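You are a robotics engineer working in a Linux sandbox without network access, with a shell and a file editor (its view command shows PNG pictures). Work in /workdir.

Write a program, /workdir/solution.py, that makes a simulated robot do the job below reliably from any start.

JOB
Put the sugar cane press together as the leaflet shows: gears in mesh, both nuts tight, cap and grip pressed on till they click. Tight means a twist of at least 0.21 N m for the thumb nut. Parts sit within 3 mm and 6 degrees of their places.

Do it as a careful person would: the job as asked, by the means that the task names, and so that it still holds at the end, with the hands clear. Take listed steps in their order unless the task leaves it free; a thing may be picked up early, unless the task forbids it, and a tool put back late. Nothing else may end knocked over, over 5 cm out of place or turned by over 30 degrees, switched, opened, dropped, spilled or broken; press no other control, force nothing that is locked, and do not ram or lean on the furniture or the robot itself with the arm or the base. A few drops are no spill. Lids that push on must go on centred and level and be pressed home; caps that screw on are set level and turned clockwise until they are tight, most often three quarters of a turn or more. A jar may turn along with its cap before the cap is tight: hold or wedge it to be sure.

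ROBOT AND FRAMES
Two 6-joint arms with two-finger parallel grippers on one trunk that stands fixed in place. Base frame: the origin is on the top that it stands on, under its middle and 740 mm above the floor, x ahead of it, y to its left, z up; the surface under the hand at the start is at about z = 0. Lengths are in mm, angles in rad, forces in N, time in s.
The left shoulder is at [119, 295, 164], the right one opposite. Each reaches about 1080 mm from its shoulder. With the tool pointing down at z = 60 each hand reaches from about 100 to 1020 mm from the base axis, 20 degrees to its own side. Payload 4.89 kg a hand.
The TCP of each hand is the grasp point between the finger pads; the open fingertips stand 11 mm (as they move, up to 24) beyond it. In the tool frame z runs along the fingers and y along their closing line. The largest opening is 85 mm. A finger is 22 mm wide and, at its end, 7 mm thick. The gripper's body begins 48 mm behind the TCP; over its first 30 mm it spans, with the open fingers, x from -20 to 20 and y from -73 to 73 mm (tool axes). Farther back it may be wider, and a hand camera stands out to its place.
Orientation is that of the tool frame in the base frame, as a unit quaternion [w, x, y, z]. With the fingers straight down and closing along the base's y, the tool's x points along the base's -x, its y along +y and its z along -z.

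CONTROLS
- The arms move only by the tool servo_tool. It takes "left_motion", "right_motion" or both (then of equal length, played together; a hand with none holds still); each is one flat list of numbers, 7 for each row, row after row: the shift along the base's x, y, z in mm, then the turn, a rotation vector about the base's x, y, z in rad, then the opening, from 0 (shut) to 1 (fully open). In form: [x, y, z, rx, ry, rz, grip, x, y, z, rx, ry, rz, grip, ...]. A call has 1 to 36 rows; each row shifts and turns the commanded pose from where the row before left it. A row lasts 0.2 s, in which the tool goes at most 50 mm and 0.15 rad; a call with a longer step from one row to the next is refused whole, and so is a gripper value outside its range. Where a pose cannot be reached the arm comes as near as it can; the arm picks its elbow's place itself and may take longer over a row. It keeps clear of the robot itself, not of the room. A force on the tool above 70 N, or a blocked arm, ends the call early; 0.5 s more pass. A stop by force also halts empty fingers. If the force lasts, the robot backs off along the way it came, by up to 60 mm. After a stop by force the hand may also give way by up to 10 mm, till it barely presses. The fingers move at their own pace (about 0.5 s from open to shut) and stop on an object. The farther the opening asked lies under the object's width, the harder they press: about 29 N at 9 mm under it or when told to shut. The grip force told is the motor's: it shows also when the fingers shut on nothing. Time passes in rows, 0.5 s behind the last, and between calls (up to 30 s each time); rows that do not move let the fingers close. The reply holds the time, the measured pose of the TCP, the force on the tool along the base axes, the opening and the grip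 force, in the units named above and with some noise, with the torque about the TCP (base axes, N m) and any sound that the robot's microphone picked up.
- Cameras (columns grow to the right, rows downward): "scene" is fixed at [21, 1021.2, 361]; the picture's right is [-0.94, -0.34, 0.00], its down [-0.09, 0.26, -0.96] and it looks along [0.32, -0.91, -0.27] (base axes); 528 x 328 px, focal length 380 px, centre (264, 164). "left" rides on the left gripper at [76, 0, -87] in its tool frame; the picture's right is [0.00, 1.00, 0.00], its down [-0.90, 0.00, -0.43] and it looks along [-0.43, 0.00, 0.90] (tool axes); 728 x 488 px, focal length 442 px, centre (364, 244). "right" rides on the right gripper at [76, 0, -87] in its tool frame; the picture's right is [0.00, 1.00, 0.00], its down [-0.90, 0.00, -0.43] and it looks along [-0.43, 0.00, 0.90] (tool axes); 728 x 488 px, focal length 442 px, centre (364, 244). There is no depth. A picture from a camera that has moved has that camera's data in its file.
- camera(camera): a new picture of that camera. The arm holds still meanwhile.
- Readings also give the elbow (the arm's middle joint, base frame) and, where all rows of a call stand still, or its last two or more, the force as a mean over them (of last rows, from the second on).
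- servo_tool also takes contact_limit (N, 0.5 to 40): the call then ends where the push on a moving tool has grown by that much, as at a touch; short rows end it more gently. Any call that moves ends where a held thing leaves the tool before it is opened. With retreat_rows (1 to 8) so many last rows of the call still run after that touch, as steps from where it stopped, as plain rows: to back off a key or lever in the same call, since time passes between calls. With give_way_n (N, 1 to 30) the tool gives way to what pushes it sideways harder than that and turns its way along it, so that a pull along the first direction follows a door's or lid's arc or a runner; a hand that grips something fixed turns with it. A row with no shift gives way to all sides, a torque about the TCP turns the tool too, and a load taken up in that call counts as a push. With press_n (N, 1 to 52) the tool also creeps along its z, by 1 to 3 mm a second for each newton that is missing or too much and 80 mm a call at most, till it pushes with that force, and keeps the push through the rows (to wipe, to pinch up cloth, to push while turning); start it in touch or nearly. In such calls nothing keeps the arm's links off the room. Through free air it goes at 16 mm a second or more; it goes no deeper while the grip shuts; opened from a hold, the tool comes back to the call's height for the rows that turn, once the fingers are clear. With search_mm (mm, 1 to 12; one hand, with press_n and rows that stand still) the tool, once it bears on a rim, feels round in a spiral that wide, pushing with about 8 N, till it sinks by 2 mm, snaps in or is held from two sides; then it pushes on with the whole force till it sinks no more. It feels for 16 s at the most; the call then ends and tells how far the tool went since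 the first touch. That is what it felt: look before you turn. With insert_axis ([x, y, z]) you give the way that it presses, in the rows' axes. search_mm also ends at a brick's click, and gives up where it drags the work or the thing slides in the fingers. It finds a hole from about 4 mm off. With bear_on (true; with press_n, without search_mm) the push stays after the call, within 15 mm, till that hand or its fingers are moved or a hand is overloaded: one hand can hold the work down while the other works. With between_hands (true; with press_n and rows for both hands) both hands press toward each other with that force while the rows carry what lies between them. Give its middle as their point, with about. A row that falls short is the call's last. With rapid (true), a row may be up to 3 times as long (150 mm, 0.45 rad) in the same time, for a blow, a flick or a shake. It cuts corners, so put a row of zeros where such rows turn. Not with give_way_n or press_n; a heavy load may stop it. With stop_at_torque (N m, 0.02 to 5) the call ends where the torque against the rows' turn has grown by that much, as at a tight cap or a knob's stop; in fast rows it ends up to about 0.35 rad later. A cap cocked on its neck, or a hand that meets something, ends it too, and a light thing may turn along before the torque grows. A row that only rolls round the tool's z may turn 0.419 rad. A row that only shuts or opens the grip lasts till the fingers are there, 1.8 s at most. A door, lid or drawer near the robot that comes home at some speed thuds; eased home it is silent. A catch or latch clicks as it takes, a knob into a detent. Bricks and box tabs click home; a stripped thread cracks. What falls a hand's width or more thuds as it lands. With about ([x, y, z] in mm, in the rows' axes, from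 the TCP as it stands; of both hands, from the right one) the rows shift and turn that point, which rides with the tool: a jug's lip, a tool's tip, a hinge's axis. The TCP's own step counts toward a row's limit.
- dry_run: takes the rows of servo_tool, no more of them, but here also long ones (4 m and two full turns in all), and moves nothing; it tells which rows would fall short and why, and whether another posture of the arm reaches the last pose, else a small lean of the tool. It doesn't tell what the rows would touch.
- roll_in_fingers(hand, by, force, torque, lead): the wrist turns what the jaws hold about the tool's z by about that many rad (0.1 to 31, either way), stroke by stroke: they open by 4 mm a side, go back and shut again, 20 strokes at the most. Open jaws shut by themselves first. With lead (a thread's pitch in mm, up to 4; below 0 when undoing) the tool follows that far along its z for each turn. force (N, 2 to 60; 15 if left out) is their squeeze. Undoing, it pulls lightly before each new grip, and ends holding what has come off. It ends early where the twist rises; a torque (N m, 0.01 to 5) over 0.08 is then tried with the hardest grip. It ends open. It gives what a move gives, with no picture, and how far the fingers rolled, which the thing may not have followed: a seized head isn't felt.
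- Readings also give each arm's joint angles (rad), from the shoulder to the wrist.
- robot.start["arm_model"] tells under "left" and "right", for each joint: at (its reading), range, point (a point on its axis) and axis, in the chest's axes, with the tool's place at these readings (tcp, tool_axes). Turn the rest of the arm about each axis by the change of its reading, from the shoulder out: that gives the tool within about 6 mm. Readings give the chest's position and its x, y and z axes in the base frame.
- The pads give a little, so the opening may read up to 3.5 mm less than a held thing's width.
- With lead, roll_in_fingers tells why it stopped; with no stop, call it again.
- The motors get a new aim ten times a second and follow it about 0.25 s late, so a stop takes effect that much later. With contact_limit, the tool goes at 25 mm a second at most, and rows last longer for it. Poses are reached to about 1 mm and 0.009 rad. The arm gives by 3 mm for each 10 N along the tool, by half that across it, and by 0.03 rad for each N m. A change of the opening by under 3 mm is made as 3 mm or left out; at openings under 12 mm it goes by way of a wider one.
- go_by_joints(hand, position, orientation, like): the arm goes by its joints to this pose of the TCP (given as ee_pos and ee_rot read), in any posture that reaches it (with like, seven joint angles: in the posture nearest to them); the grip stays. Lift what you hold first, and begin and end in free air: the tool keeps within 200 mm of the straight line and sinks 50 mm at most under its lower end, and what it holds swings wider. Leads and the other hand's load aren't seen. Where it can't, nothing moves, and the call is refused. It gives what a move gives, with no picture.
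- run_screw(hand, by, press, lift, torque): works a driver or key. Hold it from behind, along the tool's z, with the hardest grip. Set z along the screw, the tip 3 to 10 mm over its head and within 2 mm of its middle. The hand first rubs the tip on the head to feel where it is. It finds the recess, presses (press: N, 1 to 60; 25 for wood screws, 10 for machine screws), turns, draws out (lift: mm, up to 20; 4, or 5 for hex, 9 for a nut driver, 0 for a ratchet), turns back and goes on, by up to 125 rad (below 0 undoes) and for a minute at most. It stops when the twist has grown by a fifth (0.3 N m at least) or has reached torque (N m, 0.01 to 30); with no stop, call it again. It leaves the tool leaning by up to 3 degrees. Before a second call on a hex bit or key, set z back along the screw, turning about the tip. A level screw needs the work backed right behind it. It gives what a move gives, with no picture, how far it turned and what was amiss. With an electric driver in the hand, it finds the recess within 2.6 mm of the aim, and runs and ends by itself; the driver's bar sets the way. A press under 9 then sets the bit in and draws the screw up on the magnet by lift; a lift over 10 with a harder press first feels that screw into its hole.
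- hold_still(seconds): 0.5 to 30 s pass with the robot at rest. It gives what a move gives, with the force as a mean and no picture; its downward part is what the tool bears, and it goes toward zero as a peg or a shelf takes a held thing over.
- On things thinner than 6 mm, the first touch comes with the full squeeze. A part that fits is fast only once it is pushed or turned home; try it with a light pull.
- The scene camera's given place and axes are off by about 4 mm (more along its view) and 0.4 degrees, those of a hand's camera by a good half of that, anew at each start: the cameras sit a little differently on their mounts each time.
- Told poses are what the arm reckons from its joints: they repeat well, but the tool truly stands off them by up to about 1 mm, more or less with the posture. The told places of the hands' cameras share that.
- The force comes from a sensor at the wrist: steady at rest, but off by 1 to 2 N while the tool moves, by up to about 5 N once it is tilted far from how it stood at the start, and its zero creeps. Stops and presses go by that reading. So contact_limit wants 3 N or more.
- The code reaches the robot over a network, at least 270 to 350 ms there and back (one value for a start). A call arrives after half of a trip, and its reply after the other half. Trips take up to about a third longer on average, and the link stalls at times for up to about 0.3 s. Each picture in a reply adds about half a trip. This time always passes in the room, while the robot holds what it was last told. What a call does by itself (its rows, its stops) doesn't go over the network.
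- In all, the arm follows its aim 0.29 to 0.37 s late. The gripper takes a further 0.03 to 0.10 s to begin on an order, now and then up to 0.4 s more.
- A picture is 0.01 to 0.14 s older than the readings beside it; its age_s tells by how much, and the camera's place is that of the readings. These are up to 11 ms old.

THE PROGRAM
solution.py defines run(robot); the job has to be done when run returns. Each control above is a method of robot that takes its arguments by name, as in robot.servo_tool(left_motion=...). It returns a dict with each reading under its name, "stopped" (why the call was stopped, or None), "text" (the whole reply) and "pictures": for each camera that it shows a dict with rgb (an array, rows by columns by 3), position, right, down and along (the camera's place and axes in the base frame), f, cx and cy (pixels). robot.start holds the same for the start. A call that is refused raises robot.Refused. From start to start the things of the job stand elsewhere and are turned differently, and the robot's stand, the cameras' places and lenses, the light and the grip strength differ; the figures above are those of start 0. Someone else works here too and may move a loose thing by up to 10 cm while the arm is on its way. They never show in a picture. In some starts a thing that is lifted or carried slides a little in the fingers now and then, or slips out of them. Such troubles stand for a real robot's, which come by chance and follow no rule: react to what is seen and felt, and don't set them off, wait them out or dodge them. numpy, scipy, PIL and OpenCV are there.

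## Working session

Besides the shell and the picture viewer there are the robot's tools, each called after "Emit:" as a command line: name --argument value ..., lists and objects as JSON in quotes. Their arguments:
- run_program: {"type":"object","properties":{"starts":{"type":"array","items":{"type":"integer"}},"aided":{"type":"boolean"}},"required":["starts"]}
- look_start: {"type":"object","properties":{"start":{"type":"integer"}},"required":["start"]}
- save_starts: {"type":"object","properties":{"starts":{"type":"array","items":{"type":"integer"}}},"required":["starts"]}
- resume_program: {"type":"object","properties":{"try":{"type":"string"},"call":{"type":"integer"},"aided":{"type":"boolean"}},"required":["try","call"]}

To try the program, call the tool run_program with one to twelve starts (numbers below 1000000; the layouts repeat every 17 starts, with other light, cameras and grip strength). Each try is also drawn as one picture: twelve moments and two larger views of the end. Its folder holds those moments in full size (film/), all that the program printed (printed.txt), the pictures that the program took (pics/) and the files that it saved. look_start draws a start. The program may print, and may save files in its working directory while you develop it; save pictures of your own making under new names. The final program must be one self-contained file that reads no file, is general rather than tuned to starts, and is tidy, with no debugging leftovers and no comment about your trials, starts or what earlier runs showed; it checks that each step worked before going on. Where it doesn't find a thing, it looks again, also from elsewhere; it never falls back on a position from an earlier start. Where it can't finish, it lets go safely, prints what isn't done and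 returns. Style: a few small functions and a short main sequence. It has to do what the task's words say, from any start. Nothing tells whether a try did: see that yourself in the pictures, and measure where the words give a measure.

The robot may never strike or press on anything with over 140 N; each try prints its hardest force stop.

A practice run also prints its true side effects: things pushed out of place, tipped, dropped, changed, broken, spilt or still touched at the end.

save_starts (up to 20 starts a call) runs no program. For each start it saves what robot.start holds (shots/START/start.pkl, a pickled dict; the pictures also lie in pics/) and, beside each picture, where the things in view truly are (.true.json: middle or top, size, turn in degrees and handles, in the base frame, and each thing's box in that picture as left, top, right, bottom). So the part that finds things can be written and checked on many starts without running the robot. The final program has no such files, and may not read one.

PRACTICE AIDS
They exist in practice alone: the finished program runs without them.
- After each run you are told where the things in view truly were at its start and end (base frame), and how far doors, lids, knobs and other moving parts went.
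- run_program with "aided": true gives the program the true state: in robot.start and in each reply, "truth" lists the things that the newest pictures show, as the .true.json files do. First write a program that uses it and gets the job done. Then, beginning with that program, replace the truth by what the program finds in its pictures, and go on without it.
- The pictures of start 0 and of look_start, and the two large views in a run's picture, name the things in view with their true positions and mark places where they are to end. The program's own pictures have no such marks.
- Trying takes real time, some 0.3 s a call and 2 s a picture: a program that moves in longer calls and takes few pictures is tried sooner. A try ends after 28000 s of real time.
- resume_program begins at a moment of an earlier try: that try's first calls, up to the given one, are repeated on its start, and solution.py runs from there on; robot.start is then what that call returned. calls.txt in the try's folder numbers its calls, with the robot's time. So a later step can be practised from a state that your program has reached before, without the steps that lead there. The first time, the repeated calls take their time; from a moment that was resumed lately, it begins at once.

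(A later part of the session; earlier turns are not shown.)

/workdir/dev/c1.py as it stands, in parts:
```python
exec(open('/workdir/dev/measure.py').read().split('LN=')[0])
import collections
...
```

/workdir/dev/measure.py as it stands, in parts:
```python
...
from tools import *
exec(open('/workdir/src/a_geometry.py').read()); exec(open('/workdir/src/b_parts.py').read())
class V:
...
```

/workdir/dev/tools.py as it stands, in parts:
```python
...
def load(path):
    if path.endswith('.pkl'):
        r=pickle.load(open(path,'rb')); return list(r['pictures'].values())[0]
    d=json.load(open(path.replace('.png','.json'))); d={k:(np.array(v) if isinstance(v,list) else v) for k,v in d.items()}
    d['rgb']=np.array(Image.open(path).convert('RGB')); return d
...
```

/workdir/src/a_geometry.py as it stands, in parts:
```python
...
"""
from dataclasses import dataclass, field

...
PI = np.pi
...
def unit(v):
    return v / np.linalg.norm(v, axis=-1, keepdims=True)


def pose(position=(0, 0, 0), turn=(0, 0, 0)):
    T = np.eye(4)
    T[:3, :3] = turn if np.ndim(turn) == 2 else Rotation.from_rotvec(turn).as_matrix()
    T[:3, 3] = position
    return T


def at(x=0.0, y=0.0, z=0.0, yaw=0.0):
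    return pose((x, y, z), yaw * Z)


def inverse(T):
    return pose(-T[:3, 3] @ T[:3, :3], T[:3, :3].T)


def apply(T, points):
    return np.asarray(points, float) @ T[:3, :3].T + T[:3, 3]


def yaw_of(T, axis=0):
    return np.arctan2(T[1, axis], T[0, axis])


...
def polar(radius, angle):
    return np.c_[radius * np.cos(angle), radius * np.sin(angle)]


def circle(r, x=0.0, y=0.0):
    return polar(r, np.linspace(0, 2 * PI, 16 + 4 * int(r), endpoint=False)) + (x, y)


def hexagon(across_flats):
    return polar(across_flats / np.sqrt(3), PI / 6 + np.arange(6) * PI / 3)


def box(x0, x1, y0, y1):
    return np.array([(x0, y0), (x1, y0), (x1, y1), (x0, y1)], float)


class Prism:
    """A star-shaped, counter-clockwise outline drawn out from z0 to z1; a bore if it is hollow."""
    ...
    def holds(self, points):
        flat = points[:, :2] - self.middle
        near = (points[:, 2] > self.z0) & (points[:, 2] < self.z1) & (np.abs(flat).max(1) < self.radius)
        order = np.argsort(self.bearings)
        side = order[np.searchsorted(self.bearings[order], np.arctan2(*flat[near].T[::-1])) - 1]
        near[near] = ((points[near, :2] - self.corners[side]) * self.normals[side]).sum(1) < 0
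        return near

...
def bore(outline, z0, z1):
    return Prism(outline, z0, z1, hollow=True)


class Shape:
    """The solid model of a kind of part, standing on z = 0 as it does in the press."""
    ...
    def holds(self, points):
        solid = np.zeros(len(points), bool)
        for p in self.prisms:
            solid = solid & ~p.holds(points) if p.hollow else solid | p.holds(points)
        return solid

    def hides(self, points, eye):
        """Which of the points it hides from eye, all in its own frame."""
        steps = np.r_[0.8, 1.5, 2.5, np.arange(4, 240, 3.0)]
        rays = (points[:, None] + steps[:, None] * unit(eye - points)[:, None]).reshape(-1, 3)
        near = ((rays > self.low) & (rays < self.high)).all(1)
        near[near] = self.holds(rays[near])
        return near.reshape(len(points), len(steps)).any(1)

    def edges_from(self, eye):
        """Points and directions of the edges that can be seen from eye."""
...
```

View /workdir/pics/m.png

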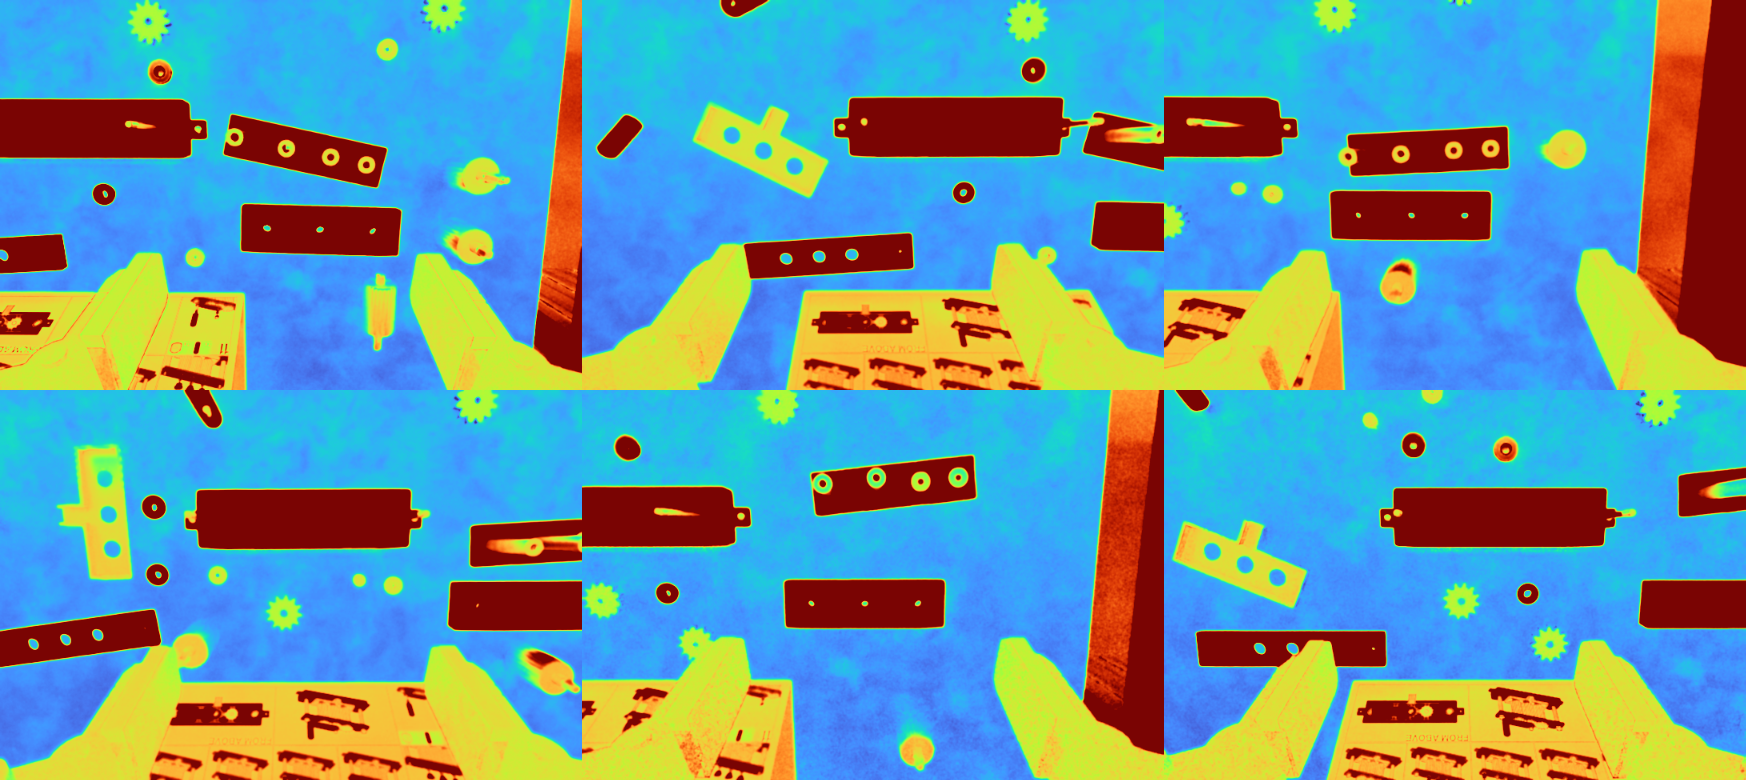

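```bash
cd /workdir
cat > src/b_parts.py <<'EOF'


# ---------------------------------------------------------------- the parts

AXES = (-48.0, 0.0, 48.0)       # roller axes along the base
RODS = (-118.0, 118.0)          # tie rods along the base
POCKETS = (-75.0, 0.0, 75.0)    # holes along the roller holder
THROW = 103.0                   # from the crank's hub to its pin


def gear_outline():
    radii, flanks = np.array([19, 23.3, 27.3, 27.3, 23.3, 19]), np.array([-2.9, -2.4, -1, 1, 2.4, 2.9])
    return polar(np.tile(radii, 12), (np.arange(12)[:, None] * PI / 6 + flanks / radii).ravel())


def crank_outline():
    return np.vstack([polar(15, np.linspace(1.54, 2 * PI - 1.54, 20)),
                      polar(12, np.linspace(-1.54, 1.54, 16)) + (THROW, 0)])


def roller(hex_top, *stub):
    return Shape("grey", PI / 3, Prism(circle(7), 0, 12), Prism(circle(22.8), 12, 83), Prism(circle(21.6), 83, 84),
                 Prism(circle(7), 84, 100), Prism(hexagon(10.4), 100, hex_top - 1),
                 Prism(hexagon(8.3), hex_top - 1, hex_top), *stub)


SHAPES = {
    "base": Shape("red", PI, Prism(box(-138.5, 138.5, -35.5, 35.5), 0, 29.3),
                  *[p for x in AXES for p in (Prism(circle(11.5, x), 29, 44.3), bore(circle(7.5, x), 30, 45))],
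                  *[Prism(circle(4, x), 29, 144) for x in RODS]),
    "holder": Shape("wood", PI, Prism(box(-110, 110, -32, 32), 0, 20), *[bore(circle(7.6, x), 2, 20) for x in POCKETS]),
    "rack": Shape("wood", 2 * PI, Prism(box(-110, 110, -28, 28), 0, 8),
                  *[Prism(box(x - 4.5, x + 4.5, -21, 21), 8, 17) for x in (-85, -35)]),
    "pan": Shape("grey", 2 * PI, Prism(box(-88, 88, -29.2, 29.2), 0, 14.5), Prism(box(-13, 13, -62, -27), 0, 11.5),
                 bore(box(-85.5, 85.5, -26.7, 26.7), 2, 15), bore(box(-10.5, 10.5, -63, -26), 2, 15),
                 *[bore(circle(12.8, x), 0, 2) for x in AXES]),
    "side roller": roller(116),
    "drive roller": roller(125, Prism(circle(4), 125, 133), Prism(circle(3.2), 133, 134)),
    "spacer": Shape("grey", 0, Prism(circle(10), 0, 89), bore(circle(5.6), 0, 89)),
    "plate": Shape("red", PI, Prism(box(-135, 135, -25, 25), 0, 10),
                   *[bore(circle(10.8, x), 0, 10) for x in AXES], *[bore(circle(4.6, x), 0, 10) for x in RODS]),
    "bushing": Shape("brass", 0, Prism(circle(10.1), 0, 10), Prism(circle(14.5), 10, 14), bore(circle(7.7), 0, 14)),
    "washer": Shape("grey", 0, Prism(circle(12), 0, 2), bore(circle(4.7), 0, 2)),
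    "nut": Shape("black", 0, Prism(circle(13.8), 0, 13), Prism(circle(13.1), 13, 14), bore(circle(4.3), 0, 14)),
    "gear": Shape("grey", PI / 3, Prism(gear_outline(), 0, 14), bore(hexagon(11.3), 0, 14)),
    "crank": Shape("red", 2 * PI, Prism(crank_outline(), 0, 10), Prism(circle(4.8, THROW), 10, 40),
                   bore(hexagon(11.3), 0, 10)),
    "cap": Shape("black", 0, Prism(circle(10.3), 0, 13), Prism(circle(7.5), 13, 16), bore(circle(4.3), 0, 10)),
    "grip": Shape("wood", 0, Prism(circle(12.5), 0, 59), Prism(circle(9.5), 59, 62), bore(circle(5.4), 0, 31)),
}


def resting(kind, tilt=0.0, height=0.0):
    """The pose in which a part rests, tilted about its y, with its middle over the origin."""
    shape, T = SHAPES[kind], pose(turn=tilt * Y)
    return pose((*-apply(T, shape.middle)[:2], height - apply(T, shape.skin)[:, 2].min())) @ T


@dataclass(eq=False)
class Thing:
    kind: str
    pose: np.ndarray

    @property
    def shape(self):
        return SHAPES[self.kind]

    @property
    def middle(self):
        return apply(self.pose, self.shape.middle)

    @property
    def skin(self):
        return apply(self.pose, self.shape.skin)

    @property
    def upright(self):
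        return self.pose[2, 2] > 0.98


@lru_cache(maxsize=None)
def hand_boxes(opening):
    """The hand as rows of x0, x1, y0, y1, z0, z1 in the tool frame: fingers first, then what is behind them."""
    h, tip = opening / 2, tip_reach(opening)
    finger = [(-11, 11, h, h + 7.5, tip - 6, tip), (-11.5, 11.5, h, h + 14, tip - 42, tip - 6),
              (-19, 19, h, min(h + 38, 74), -49, tip - 42)]
    mirrored = [(x0, x1, -y1, -y0, z0, z1) for x0, x1, y0, y1, z0, z1 in finger]
    return np.array(finger + mirrored + [(-19, 19, -74, 74, -100, -49), (-57, 0, -19, 19, -122, -82),
                                         (0, 101, -15, 15, -128, -82)])


@lru_cache(maxsize=None)
def finger_shape(opening):
    return Shape("black", 0, *[Prism(box(*b[:4]), *b[4:]) for b in hand_boxes(opening)[:6]])


def tip_reach(opening):
    """How far the fingertips stand beyond the TCP."""
    return np.sqrt(57.05 ** 2 - (opening / 2 - 5) ** 2) - 32.5
EOF
sed -i 's/^from dataclasses import dataclass, field/from dataclasses import dataclass\nfrom functools import cached_property, lru_cache/' src/a_geometry.py
cat > src/c_vision.py <<'EOF'


# ---------------------------------------------------------------- seeing

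def ramp(value, zero, one):
    return np.clip((value - zero) / (one - zero), 0, 1)


class View:
    """One picture of a hand's camera."""

    def __init__(self, picture, hand):
        self.hand, self.opening = hand, round(hand.opening)
        self.focal, self.centre = picture["f"], np.array([picture["cx"], picture["cy"]]) - 0.5
        axes = np.column_stack([picture[axis] for axis in ("right", "down", "along")])
        self.told = pose(picture["position"], Rotation.from_matrix(axes).as_matrix())
        self.image = cv2.GaussianBlur(picture["rgb"].astype(np.float32), (0, 0), 0.8)
        self.size = np.array(self.image.shape[1::-1])

    @property
    def camera(self):
        return self.told @ self.hand.correction

    @property
    def tool(self):
        return self.told @ inverse(self.hand.mount)

    def project(self, points, camera=None):
        seen = apply(inverse(self.camera if camera is None else camera), points)
        return self.centre + self.focal * seen[..., :2] / np.maximum(seen[..., 2:], 1)

    def shows(self, pixels):
        return ((pixels > 3) & (pixels < self.size - 4)).all(-1)

    @cached_property
    def colours(self):
        """How surely each pixel has each of the parts' colours, judged against the blue of the table."""
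        red, green, blue = np.moveaxis(np.log(self.image + 8), 2, 0)
        table = blue - red > np.percentile(blue - red, 75)
        a, b, light = (v - np.median(v[table]) for v in (red - green, blue - green, green))
        grey = np.maximum(ramp(a - b, 0.14, 0.26), ramp(light, 0.35, 0.5)) * ramp(a - b, 0.85, 0.55)
        maps = {"red": ramp(a + b, 0.25, 0.55), "wood": ramp(a - b, 0.6, 0.9) * ramp(abs(a + b + 0.03), 0.4, 0.2),
                "brass": ramp(b, -0.15, -0.35) * ramp(a + b, 0.0, -0.15), "grey": grey,
                "black": grey * ramp(light, 0.1, -0.25), "paper": grey * ramp(light, -0.3, 0.0)}
        return {name: np.uint8(255 * sure) for name, sure in maps.items()}

    @cached_property
    def open_ground(self):
        """Where the fingers don't cover the picture."""
        mask = np.full(self.image.shape[:2], 255, np.uint8)
        for b in hand_boxes(self.opening)[:6]:
            corners = np.array(np.meshgrid(b[:2], b[2:4], b[4:])).reshape(3, -1).T
            cv2.fillConvexPoly(mask, cv2.convexHull(np.int32(self.project(apply(self.tool, corners)))), 0)
        return cv2.erode(mask, np.ones((25, 25), np.uint8))

    @cached_property
    def edge_maps(self):
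        """How clearly an edge runs through each pixel, for eight directions of its normal."""
        smooth = cv2.GaussianBlur(np.log(self.image + 30), (0, 0), 0.7)
        du, dv = (cv2.Sobel(smooth, cv2.CV_32F, *d, scale=1 / 8) for d in ((1, 0), (0, 1)))
        slopes = [np.linalg.norm(np.float32(c) * du + np.float32(s) * dv, axis=2)
                  for c, s in polar(1, np.arange(8) * PI / 8)]
        excess = [np.maximum(slopes[k] - slopes[k - 4] - 0.004, 0) for k in range(8)]
        return np.array([np.uint8(255 * e / (e + 0.035)) for e in excess])

    def support(self, pixels, normals):
        u, v = np.moveaxis(np.clip(np.rint(pixels).astype(int), 0, self.size - 1), -1, 0)
        direction = np.rint(np.arctan2(normals[:, 1], normals[:, 0]) * 8 / PI).astype(int) % 8
        return self.edge_maps[direction, v, u] / 255

    def nearest_edges(self, pixels, normals, reach):
        """The edge found along each normal within reach, and a weight for it."""
        offsets = np.arange(-reach - 1, reach + 1.1, 0.5)
        line = np.float32(pixels[:, None] + offsets[:, None] * normals[:, None])
        profile = cv2.remap(self.image, line[..., 0], line[..., 1], cv2.INTER_CUBIC, borderMode=cv2.BORDER_REPLICATE)
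        slope = np.linalg.norm(profile[:, 2:] - profile[:, :-2], axis=2) / (profile.mean((1, 2))[:, None] + 30)
        before, here, after = slope[:, :-2], slope[:, 1:-1], slope[:, 2:]
        peaks = ((here >= after) & (here > before)) * here * np.exp(-0.5 * (offsets[2:-2] / reach) ** 2)
        best = np.arange(len(pixels)), peaks.argmax(1)
        fine = 0.25 * (before - after)[best] / np.minimum((before - 2 * here + after)[best], -1e-6)
        found = offsets[2:-2][best[1]] + np.clip(fine, -0.5, 0.5)
        return pixels + found[:, None] * normals, ramp(peaks[best], 0.015, 0.12)

    def edges_of(self, thing, others=()):
        """The edge points of a thing that this view should show, in its frame, and their normals in the picture."""
        eye = self.camera[:3, 3]
        local, along = thing.shape.edges_from(apply(inverse(thing.pose), eye))
        points = apply(thing.pose, local)
        seen = self.shows(self.project(points))
        for shape, T in [(finger_shape(self.opening), self.tool)] + [(t.shape, t.pose) for t in others]:
            seen[seen] = ~shape.hides(apply(inverse(T), points[seen]), apply(inverse(T), eye))
        run = self.project(apply(thing.pose, local + 0.1 * along)) - self.project(points)
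        return local[seen], unit(run[seen] + 1e-9)[:, ::-1] * (1, -1)


def neighbours(thing, others):
    return [t for t in others if t is not thing
            and np.linalg.norm(t.middle - thing.middle) < 90 + np.linalg.norm(t.shape.middle - t.shape.low)]


def evidence(thing, views, others=()):
    """For every edge point of the thing in these views, how clearly the edge is there."""
    sights = [(view, *view.edges_of(thing, others)) for view in views]
    return np.concatenate([[0]] + [view.support(view.project(apply(thing.pose, p)), n) for view, p, n in sights])


def sweep(thing, views, frame, shift, turn, others=()):
    """The pose with the clearest edges among shifts in the frame's xy plane and turns about its z."""
    step = 1.5 * min(np.linalg.norm(v.camera[:3, 3] - thing.middle) / v.focal for v in views)
    line = np.linspace(-shift, shift, 2 * int(shift / step) + 1) * (shift >= step)
    shifts = np.array(np.meshgrid(line, line)).reshape(2, -1).T @ frame[:3, :2].T
    arm = np.linalg.norm(apply(inverse(frame), thing.skin)[:, :2], axis=1).max()
    count = min(int(turn * arm / step / 1.5), 8)
    best = -np.inf, thing.pose
    for angle in np.linspace(-turn, turn, 2 * count + 1) * (count > 0):
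        turned = Thing(thing.kind, frame @ at(yaw=angle) @ inverse(frame) @ thing.pose)
        total, number = np.zeros(len(shifts)), 1
        for view in views:
            points, normals = view.edges_of(turned, others)
            some = slice(None, None, 1 + len(points) // 300)
            pixels = view.project(apply(turned.pose, points[some]) + shifts[:, None])
            total, number = total + view.support(pixels, normals[some]).sum(1), number + len(points[some])
        best = max(best, (total.max() / number, pose(shifts[total.argmax()]) @ turned.pose), key=lambda b: b[0])
    return best[1]


def align(thing, views, frame, doubt, others=(), reaches=(3, 2, 1.5)):
    """Pull a thing's edges onto those of the pictures.

    doubt tells how far it may shift along and turn about the frame's axes; six more numbers free the camera too.
    Returns the thing's pose and the camera's change.
    """
    doubt = np.r_[doubt, np.zeros(12 - len(doubt))]
    free, back = doubt > 0, inverse(frame) @ thing.pose

    def poses(scaled):
        change = np.zeros(12)
        change[free] = scaled * doubt[free]
        return frame @ pose(change[:3], change[3:6]) @ back, pose(change[6:9], change[9:])

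    def misfit(scaled):
        T, camera = poses(scaled)
        return np.concatenate([0.5 * scaled] + [w * ((v.project(apply(T, p), v.camera @ camera) - found) * n).sum(1)
                                                for v, p, n, found, w in matches])

    scaled = np.zeros(free.sum())
    for reach in reaches:
        T, camera = poses(scaled)
        sights = [(view, *view.edges_of(Thing(thing.kind, T), others)) for view in views]
        matches = [(v, p, n, *v.nearest_edges(v.project(apply(T, p), v.camera @ camera), n, reach))
                   for v, p, n in sights if len(p)]
        scaled = least_squares(misfit, scaled, loss="soft_l1", f_scale=reach / 6, max_nfev=12).x
    return poses(scaled)


def locate(thing, views, others=(), shift=0.0, turn=0.0, rise=0.0):
    """Fit a thing that rests on something level. Returns it at its better pose, and how clearly it is there."""
    others = neighbours(thing, others)
    turn = turn if thing.shape.period or not thing.upright else 0.0
    found = Thing(thing.kind, sweep(thing, views, pose(thing.middle), shift, turn, others))
    found.pose = align(found, views, pose(found.middle), (3, 3, rise, 0, 0, 0.1 * (turn > 0)), others)[0]
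    return found, evidence(found, views, others).mean()


def best_views(views, point, count=3):
    """The views that show a point from nearest."""
    def shown(view):
        pixel = view.project(point)
        return view.shows(pixel) and view.open_ground[int(pixel[1]), int(pixel[0])]

    return sorted(filter(shown, views), key=lambda v: np.linalg.norm(v.camera[:3, 3] - point))[:count]


CELL = 2.0
GROUND = np.stack(np.meshgrid(np.arange(0, 900, CELL), np.arange(-760, 800, CELL), indexing="ij"), -1)


def overhead(views, colour, height):
    """A map of the table that tells where the views agree on a colour at this height."""
    points = np.dstack([GROUND, np.full(GROUND.shape[:2], height)])
    total, weights = 0.0, 1e-6
    for view in views:
        pixels = np.float32(view.project(points))
        weight = cv2.remap(view.open_ground, pixels, None, cv2.INTER_NEAREST) * unit(points - view.camera[:3, 3])[..., 2] ** 4
        total, weights = total + weight * cv2.remap(view.colours[colour], pixels, None, cv2.INTER_LINEAR), weights + weight
    return np.float32(total / weights / 255)


def footprint(kind, rest):
    """The height of a resting part's widest cut, and that cut less its surroundings as a filter."""
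    shape = SHAPES[kind]
    skin = apply(rest, shape.skin)
    half = int(np.linalg.norm(skin[:, :2], axis=1).max() / CELL) + 6
    grid = (np.indices((2 * half + 1,) * 2).reshape(2, -1).T - half) * CELL
    heights = np.arange(skin[:, 2].max() - 0.7, skin[:, 2].min(), -1.0)
    cuts = np.array([shape.holds(apply(inverse(rest), np.c_[grid, np.full(len(grid), z)])) for z in heights])
    widest = np.argmax(cuts.sum(1) >= 0.93 * cuts.sum(1).max())
    cut = np.float32(cuts[widest].reshape(2 * half + 1, -1))
    ring = cv2.dilate(cut, cv2.getStructuringElement(cv2.MORPH_ELLIPSE, (7, 7))) - cut
    return heights[widest], cut / cut.sum() - ring / ring.sum()


def blobs(kind, rest, views, count):
    """Up to count likely places of a part at rest like this, each with how well its colour fills them."""
    height, mask = footprint(kind, rest)
    chart = overhead(views, SHAPES[kind].colour, height)
    period = SHAPES[kind].period if abs(rest[2, 2]) > 0.9 else 2 * PI
    yaws = np.arange(0, period, 5 / len(mask)) if period > 2 else [0.0]
    scores, turns = np.zeros_like(chart), np.zeros_like(chart)
    for yaw in yaws:
        spin = cv2.getRotationMatrix2D((len(mask) // 2,) * 2, np.degrees(yaw), 1)
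        score = cv2.filter2D(chart, -1, cv2.warpAffine(mask, spin, mask.shape))
        turns[score > scores], scores = yaw, np.maximum(score, scores)
    peaks = np.argwhere((scores > 0.25) & (scores == cv2.dilate(scores, np.ones((15, 15)))))
    peaks = sorted(map(tuple, peaks), key=lambda p: -scores[p])[:count]
    return [(Thing(kind, at(*GROUND[p], 0, turns[p]) @ rest), scores[p]) for p in peaks]


def overlaps(thing, others):
    """Whether a thing would stand inside one of the others."""
    for other in neighbours(thing, others):
        for a, b in ((thing, other), (other, thing)):
            inside = apply(inverse(b.pose), np.vstack([a.skin, a.middle]))
            if ((inside > b.shape.low + 1) & (inside < b.shape.high - 1)).all(1).mean() > 0.25 and b.kind != "rack":
                return True
    return False


def find(kind, rests, views, known, count=1):
    """The count clearest parts of a kind that are none of the known things."""
    rated = []
    for thing, filled in (blob for rest in rests for blob in blobs(kind, rest, views, count + 6)):
        near = best_views(views, thing.middle)
        if near and not overlaps(thing, known):
            turn = thing.shape.period / 2 if kind == "gear" else 0.0 if thing.upright and thing.shape.period < 2 else 0.06
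            thing, clear = locate(thing, near, known, shift=5, turn=turn)
            rated.append((filled * clear, thing))
    found = []
    for rating, thing in sorted(rated, key=lambda r: -r[0]):
        if rating > 0.1 and len(found) < count and not overlaps(thing, found):
            found.append(thing)
    find.rated = rated
    return found
EOF
cat > dev/offline.py <<'EOF'
import sys; sys.path.insert(0,'/workdir/dev')
from tools import *
import time
for f in ('a_geometry','b_parts','c_vision'): exec(open(f'/workdir/src/{f}.py').read())
np.set_printoptions(precision=2,suppress=True,linewidth=170)
class H:
    def __init__(s): s.opening=85; s.correction=np.eye(4); s.mount=pose((75.6,0,-86.6),np.array([[0,1,0],[-.9031,0,-.4295],[-.4295,0,.9031]]).T)
def draw(view,things,size=330,others=(),pad=14,label=''):
    uv=np.vstack([view.project(apply(t.pose,view.edges_of(t,[o for o in others if o is not t])[0])) for t in things]+[view.project(things[0].middle)[None]])
    lo=np.clip(uv.min(0)-pad,0,view.size-20).astype(int); hi=np.maximum((uv.max(0)+pad).astype(int),lo+20)
    crop=np.uint8(np.clip(view.image[lo[1]:hi[1],lo[0]:hi[0]],0,255)); k=min(size/max(crop.shape[:2]),6)
    im=cv2.resize(crop,None,fx=k,fy=k,interpolation=cv2.INTER_CUBIC)
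    for u in uv: cv2.circle(im,tuple(np.round(((u-lo+.5)*k-.5)*16).astype(int)),11,(0,255,0),-1,cv2.LINE_AA,4)
    if label: cv2.putText(im,label,(3,12),0,.42,(255,255,0),1)
    return im
EOF
cat > dev/d1.py <<'EOF'
exec(open('/workdir/dev/offline.py').read())
for s in (0,1,2):
    S=pickle.load(open(f'/workdir/runs/009_start{s}/survey.pkl','rb')); hs={'left':H(),'right':H()}
    views=[View(v['pic'],hs[v['hand']]) for v in S]
    known=[]; t0=time.time()
    for kind,rests,n in [('base',[(0,0)],1),('plate',[(0,0)],1),('holder',[(0,0)],1),('rack',[(0,0)],1),('pan',[(0,0)],1),('crank',[(0,0)],1),('side roller',[(0,0),(PI/2,0)],3),('gear',[(0,0)],3),('spacer',[(0,8)],2),('washer',[(0,17)],2),('grip',[(PI/2,0)],1),('bushing',[(0,0)],3),('nut',[(0,0)],2),('cap',[(0,0)],1)]:
        t=time.time(); f=find(kind,[resting(kind,*r) for r in rests],views,known,n); known+=f
        print(s,kind,round(time.time()-t,1),[(np.round(x.middle).astype(int).tolist(),round(np.degrees(yaw_of(x.pose,0 if x.upright else 2)))) for x in f],np.array(sorted([r for r,_ in find.rated])[::-1][:n+2]))
    print(time.time()-t0)
EOF
python3 dev/d1.py
```

```text
0 base 15.0 [([379, 49, 72], 90)] [0.24 0.13 0.13]
0 plate 7.8 [([562, -139, 5], 94)] [0.48 0.21 0.21]
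0 holder 6.1 [([520, 370, 10], 88)] [0.54 0.22 0.21]
0 rack 7.2 [([410, 348, 8], 78)] [0.38 0.19 0.05]
0 pan 10.2 [([395, -207, 7], -117)] [0.47 0.41 0.18]
0 crank 5.7 [([198, -196, 20], 115)] [0.5  0.11 0.1 ]
0 side roller 8.6 [([525, 553, 58], 0), ([438, 554, 58], 0), ([640, 454, 23], 0)] [0.44 0.41 0.27 0.23 0.17]
0 gear 2.8 [([228, 527, 7], 0), ([182, 387, 7], 0), ([243, 144, 7], 31)] [0.5  0.47 0.38 0.08]
0 spacer 1.9 [([393, 265, 52], 0), ([405, 324, 52], 0)] [0.36 0.35 0.2  0.09]Traceback (most recent call last):
  File "/workdir/dev/d1.py", line 7, in <module>
    t=time.time(); f=find(kind,[resting(kind,*r) for r in rests],views,known,n); known+=f
                     ~~~~^^^^^^^^^^^^^^^^^^^^^^^^^^^^^^^^^^^^^^^^^^^^^^^^^^^^^^
  File "<string>", line 232, in find
  File "<string>", line 232, in <genexpr>
  File "<string>", line 205, in blobs
  File "<string>", line 197, in footprint
    return umr_sum(a, axis, dtype, out, keepdims, initial, where)
numpy.exceptions.AxisError: axis 1 is out of bounds for array of dimension 1
```

```bash
cd /workdir; ls -la . src dev runs | head -100
```

```text
.:
total 40
drwxr-xr-x  8 agent agent 4096 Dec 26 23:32 .
drwxr-xr-x 22 root  root  4096 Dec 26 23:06 ..
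drwxr-xr-x  2 agent agent 4096 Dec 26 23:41 dev
drwxr-xr-x  2 agent agent 4096 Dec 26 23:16 pics
drwxr-xr-x 13 agent agent 4096 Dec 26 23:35 runs
drwxr-xr-x 19 agent agent 4096 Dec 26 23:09 shots
-rw-r--r--  1 agent agent 2460 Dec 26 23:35 solution.py
drwxr-xr-x  2 agent agent 4096 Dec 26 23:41 src
drwxr-xr-x  3 agent agent 4096 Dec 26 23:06 start0

dev:
total 56
drwxr-xr-x 2 agent agent 4096 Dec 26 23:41 .
drwxr-xr-x 8 agent agent 4096 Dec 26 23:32 ..
-rw-r--r-- 1 agent agent 2166 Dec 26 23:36 c1.py
-rw-r--r-- 1 agent agent  897 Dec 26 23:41 d1.py
-rw-r--r-- 1 agent agent 1781 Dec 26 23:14 explib.py
-rw-r--r-- 1 agent agent  308 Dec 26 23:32 fix0.pkl
-rw-r--r-- 1 agent agent  922 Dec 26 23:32 m1.py
-rw-r--r-- 1 agent agent 4097 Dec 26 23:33 m2.py
-rw-r--r-- 1 agent agent 4743 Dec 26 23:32 measure.py
-rw-r--r-- 1 agent agent 1065 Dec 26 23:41 offline.py
-rw-r--r-- 1 agent agent 2593 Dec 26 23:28 survey_prog.py
-rw-r--r-- 1 agent agent 2683 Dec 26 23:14 tools.py

runs:
total 52
drwxr-xr-x 13 agent agent 4096 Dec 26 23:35 .
drwxr-xr-x  8 agent agent 4096 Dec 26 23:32 ..
drwxr-xr-x  3 agent agent 4096 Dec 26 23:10 002_start1
drwxr-xr-x  4 agent agent 4096 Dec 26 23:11 003_start0
drwxr-xr-x  4 agent agent 4096 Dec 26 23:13 004_start0
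drwxr-xr-x  4 agent agent 4096 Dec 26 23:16 005_start0
drwxr-xr-x  4 agent agent 4096 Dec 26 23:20 006_start0
drwxr-xr-x  4 agent agent 4096 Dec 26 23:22 007_start0
drwxr-xr-x  4 agent agent 4096 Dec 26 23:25 008_start0
drwxr-xr-x  4 agent agent 4096 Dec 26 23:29 009_start0
drwxr-xr-x  4 agent agent 4096 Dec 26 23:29 009_start1
drwxr-xr-x  4 agent agent 4096 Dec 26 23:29 009_start2
drwxr-xr-x  4 agent agent 4096 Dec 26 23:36 010_start0

src:
total 40
drwxr-xr-x 2 agent agent  4096 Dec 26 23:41 .
drwxr-xr-x 8 agent agent  4096 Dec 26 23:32 ..
-rw-r--r-- 1 agent agent  5996 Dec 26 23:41 a_geometry.py
-rw-r--r-- 1 agent agent  4602 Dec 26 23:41 b_parts.py
-rw-r--r-- 1 agent agent 12791 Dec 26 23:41 c_vision.py
```

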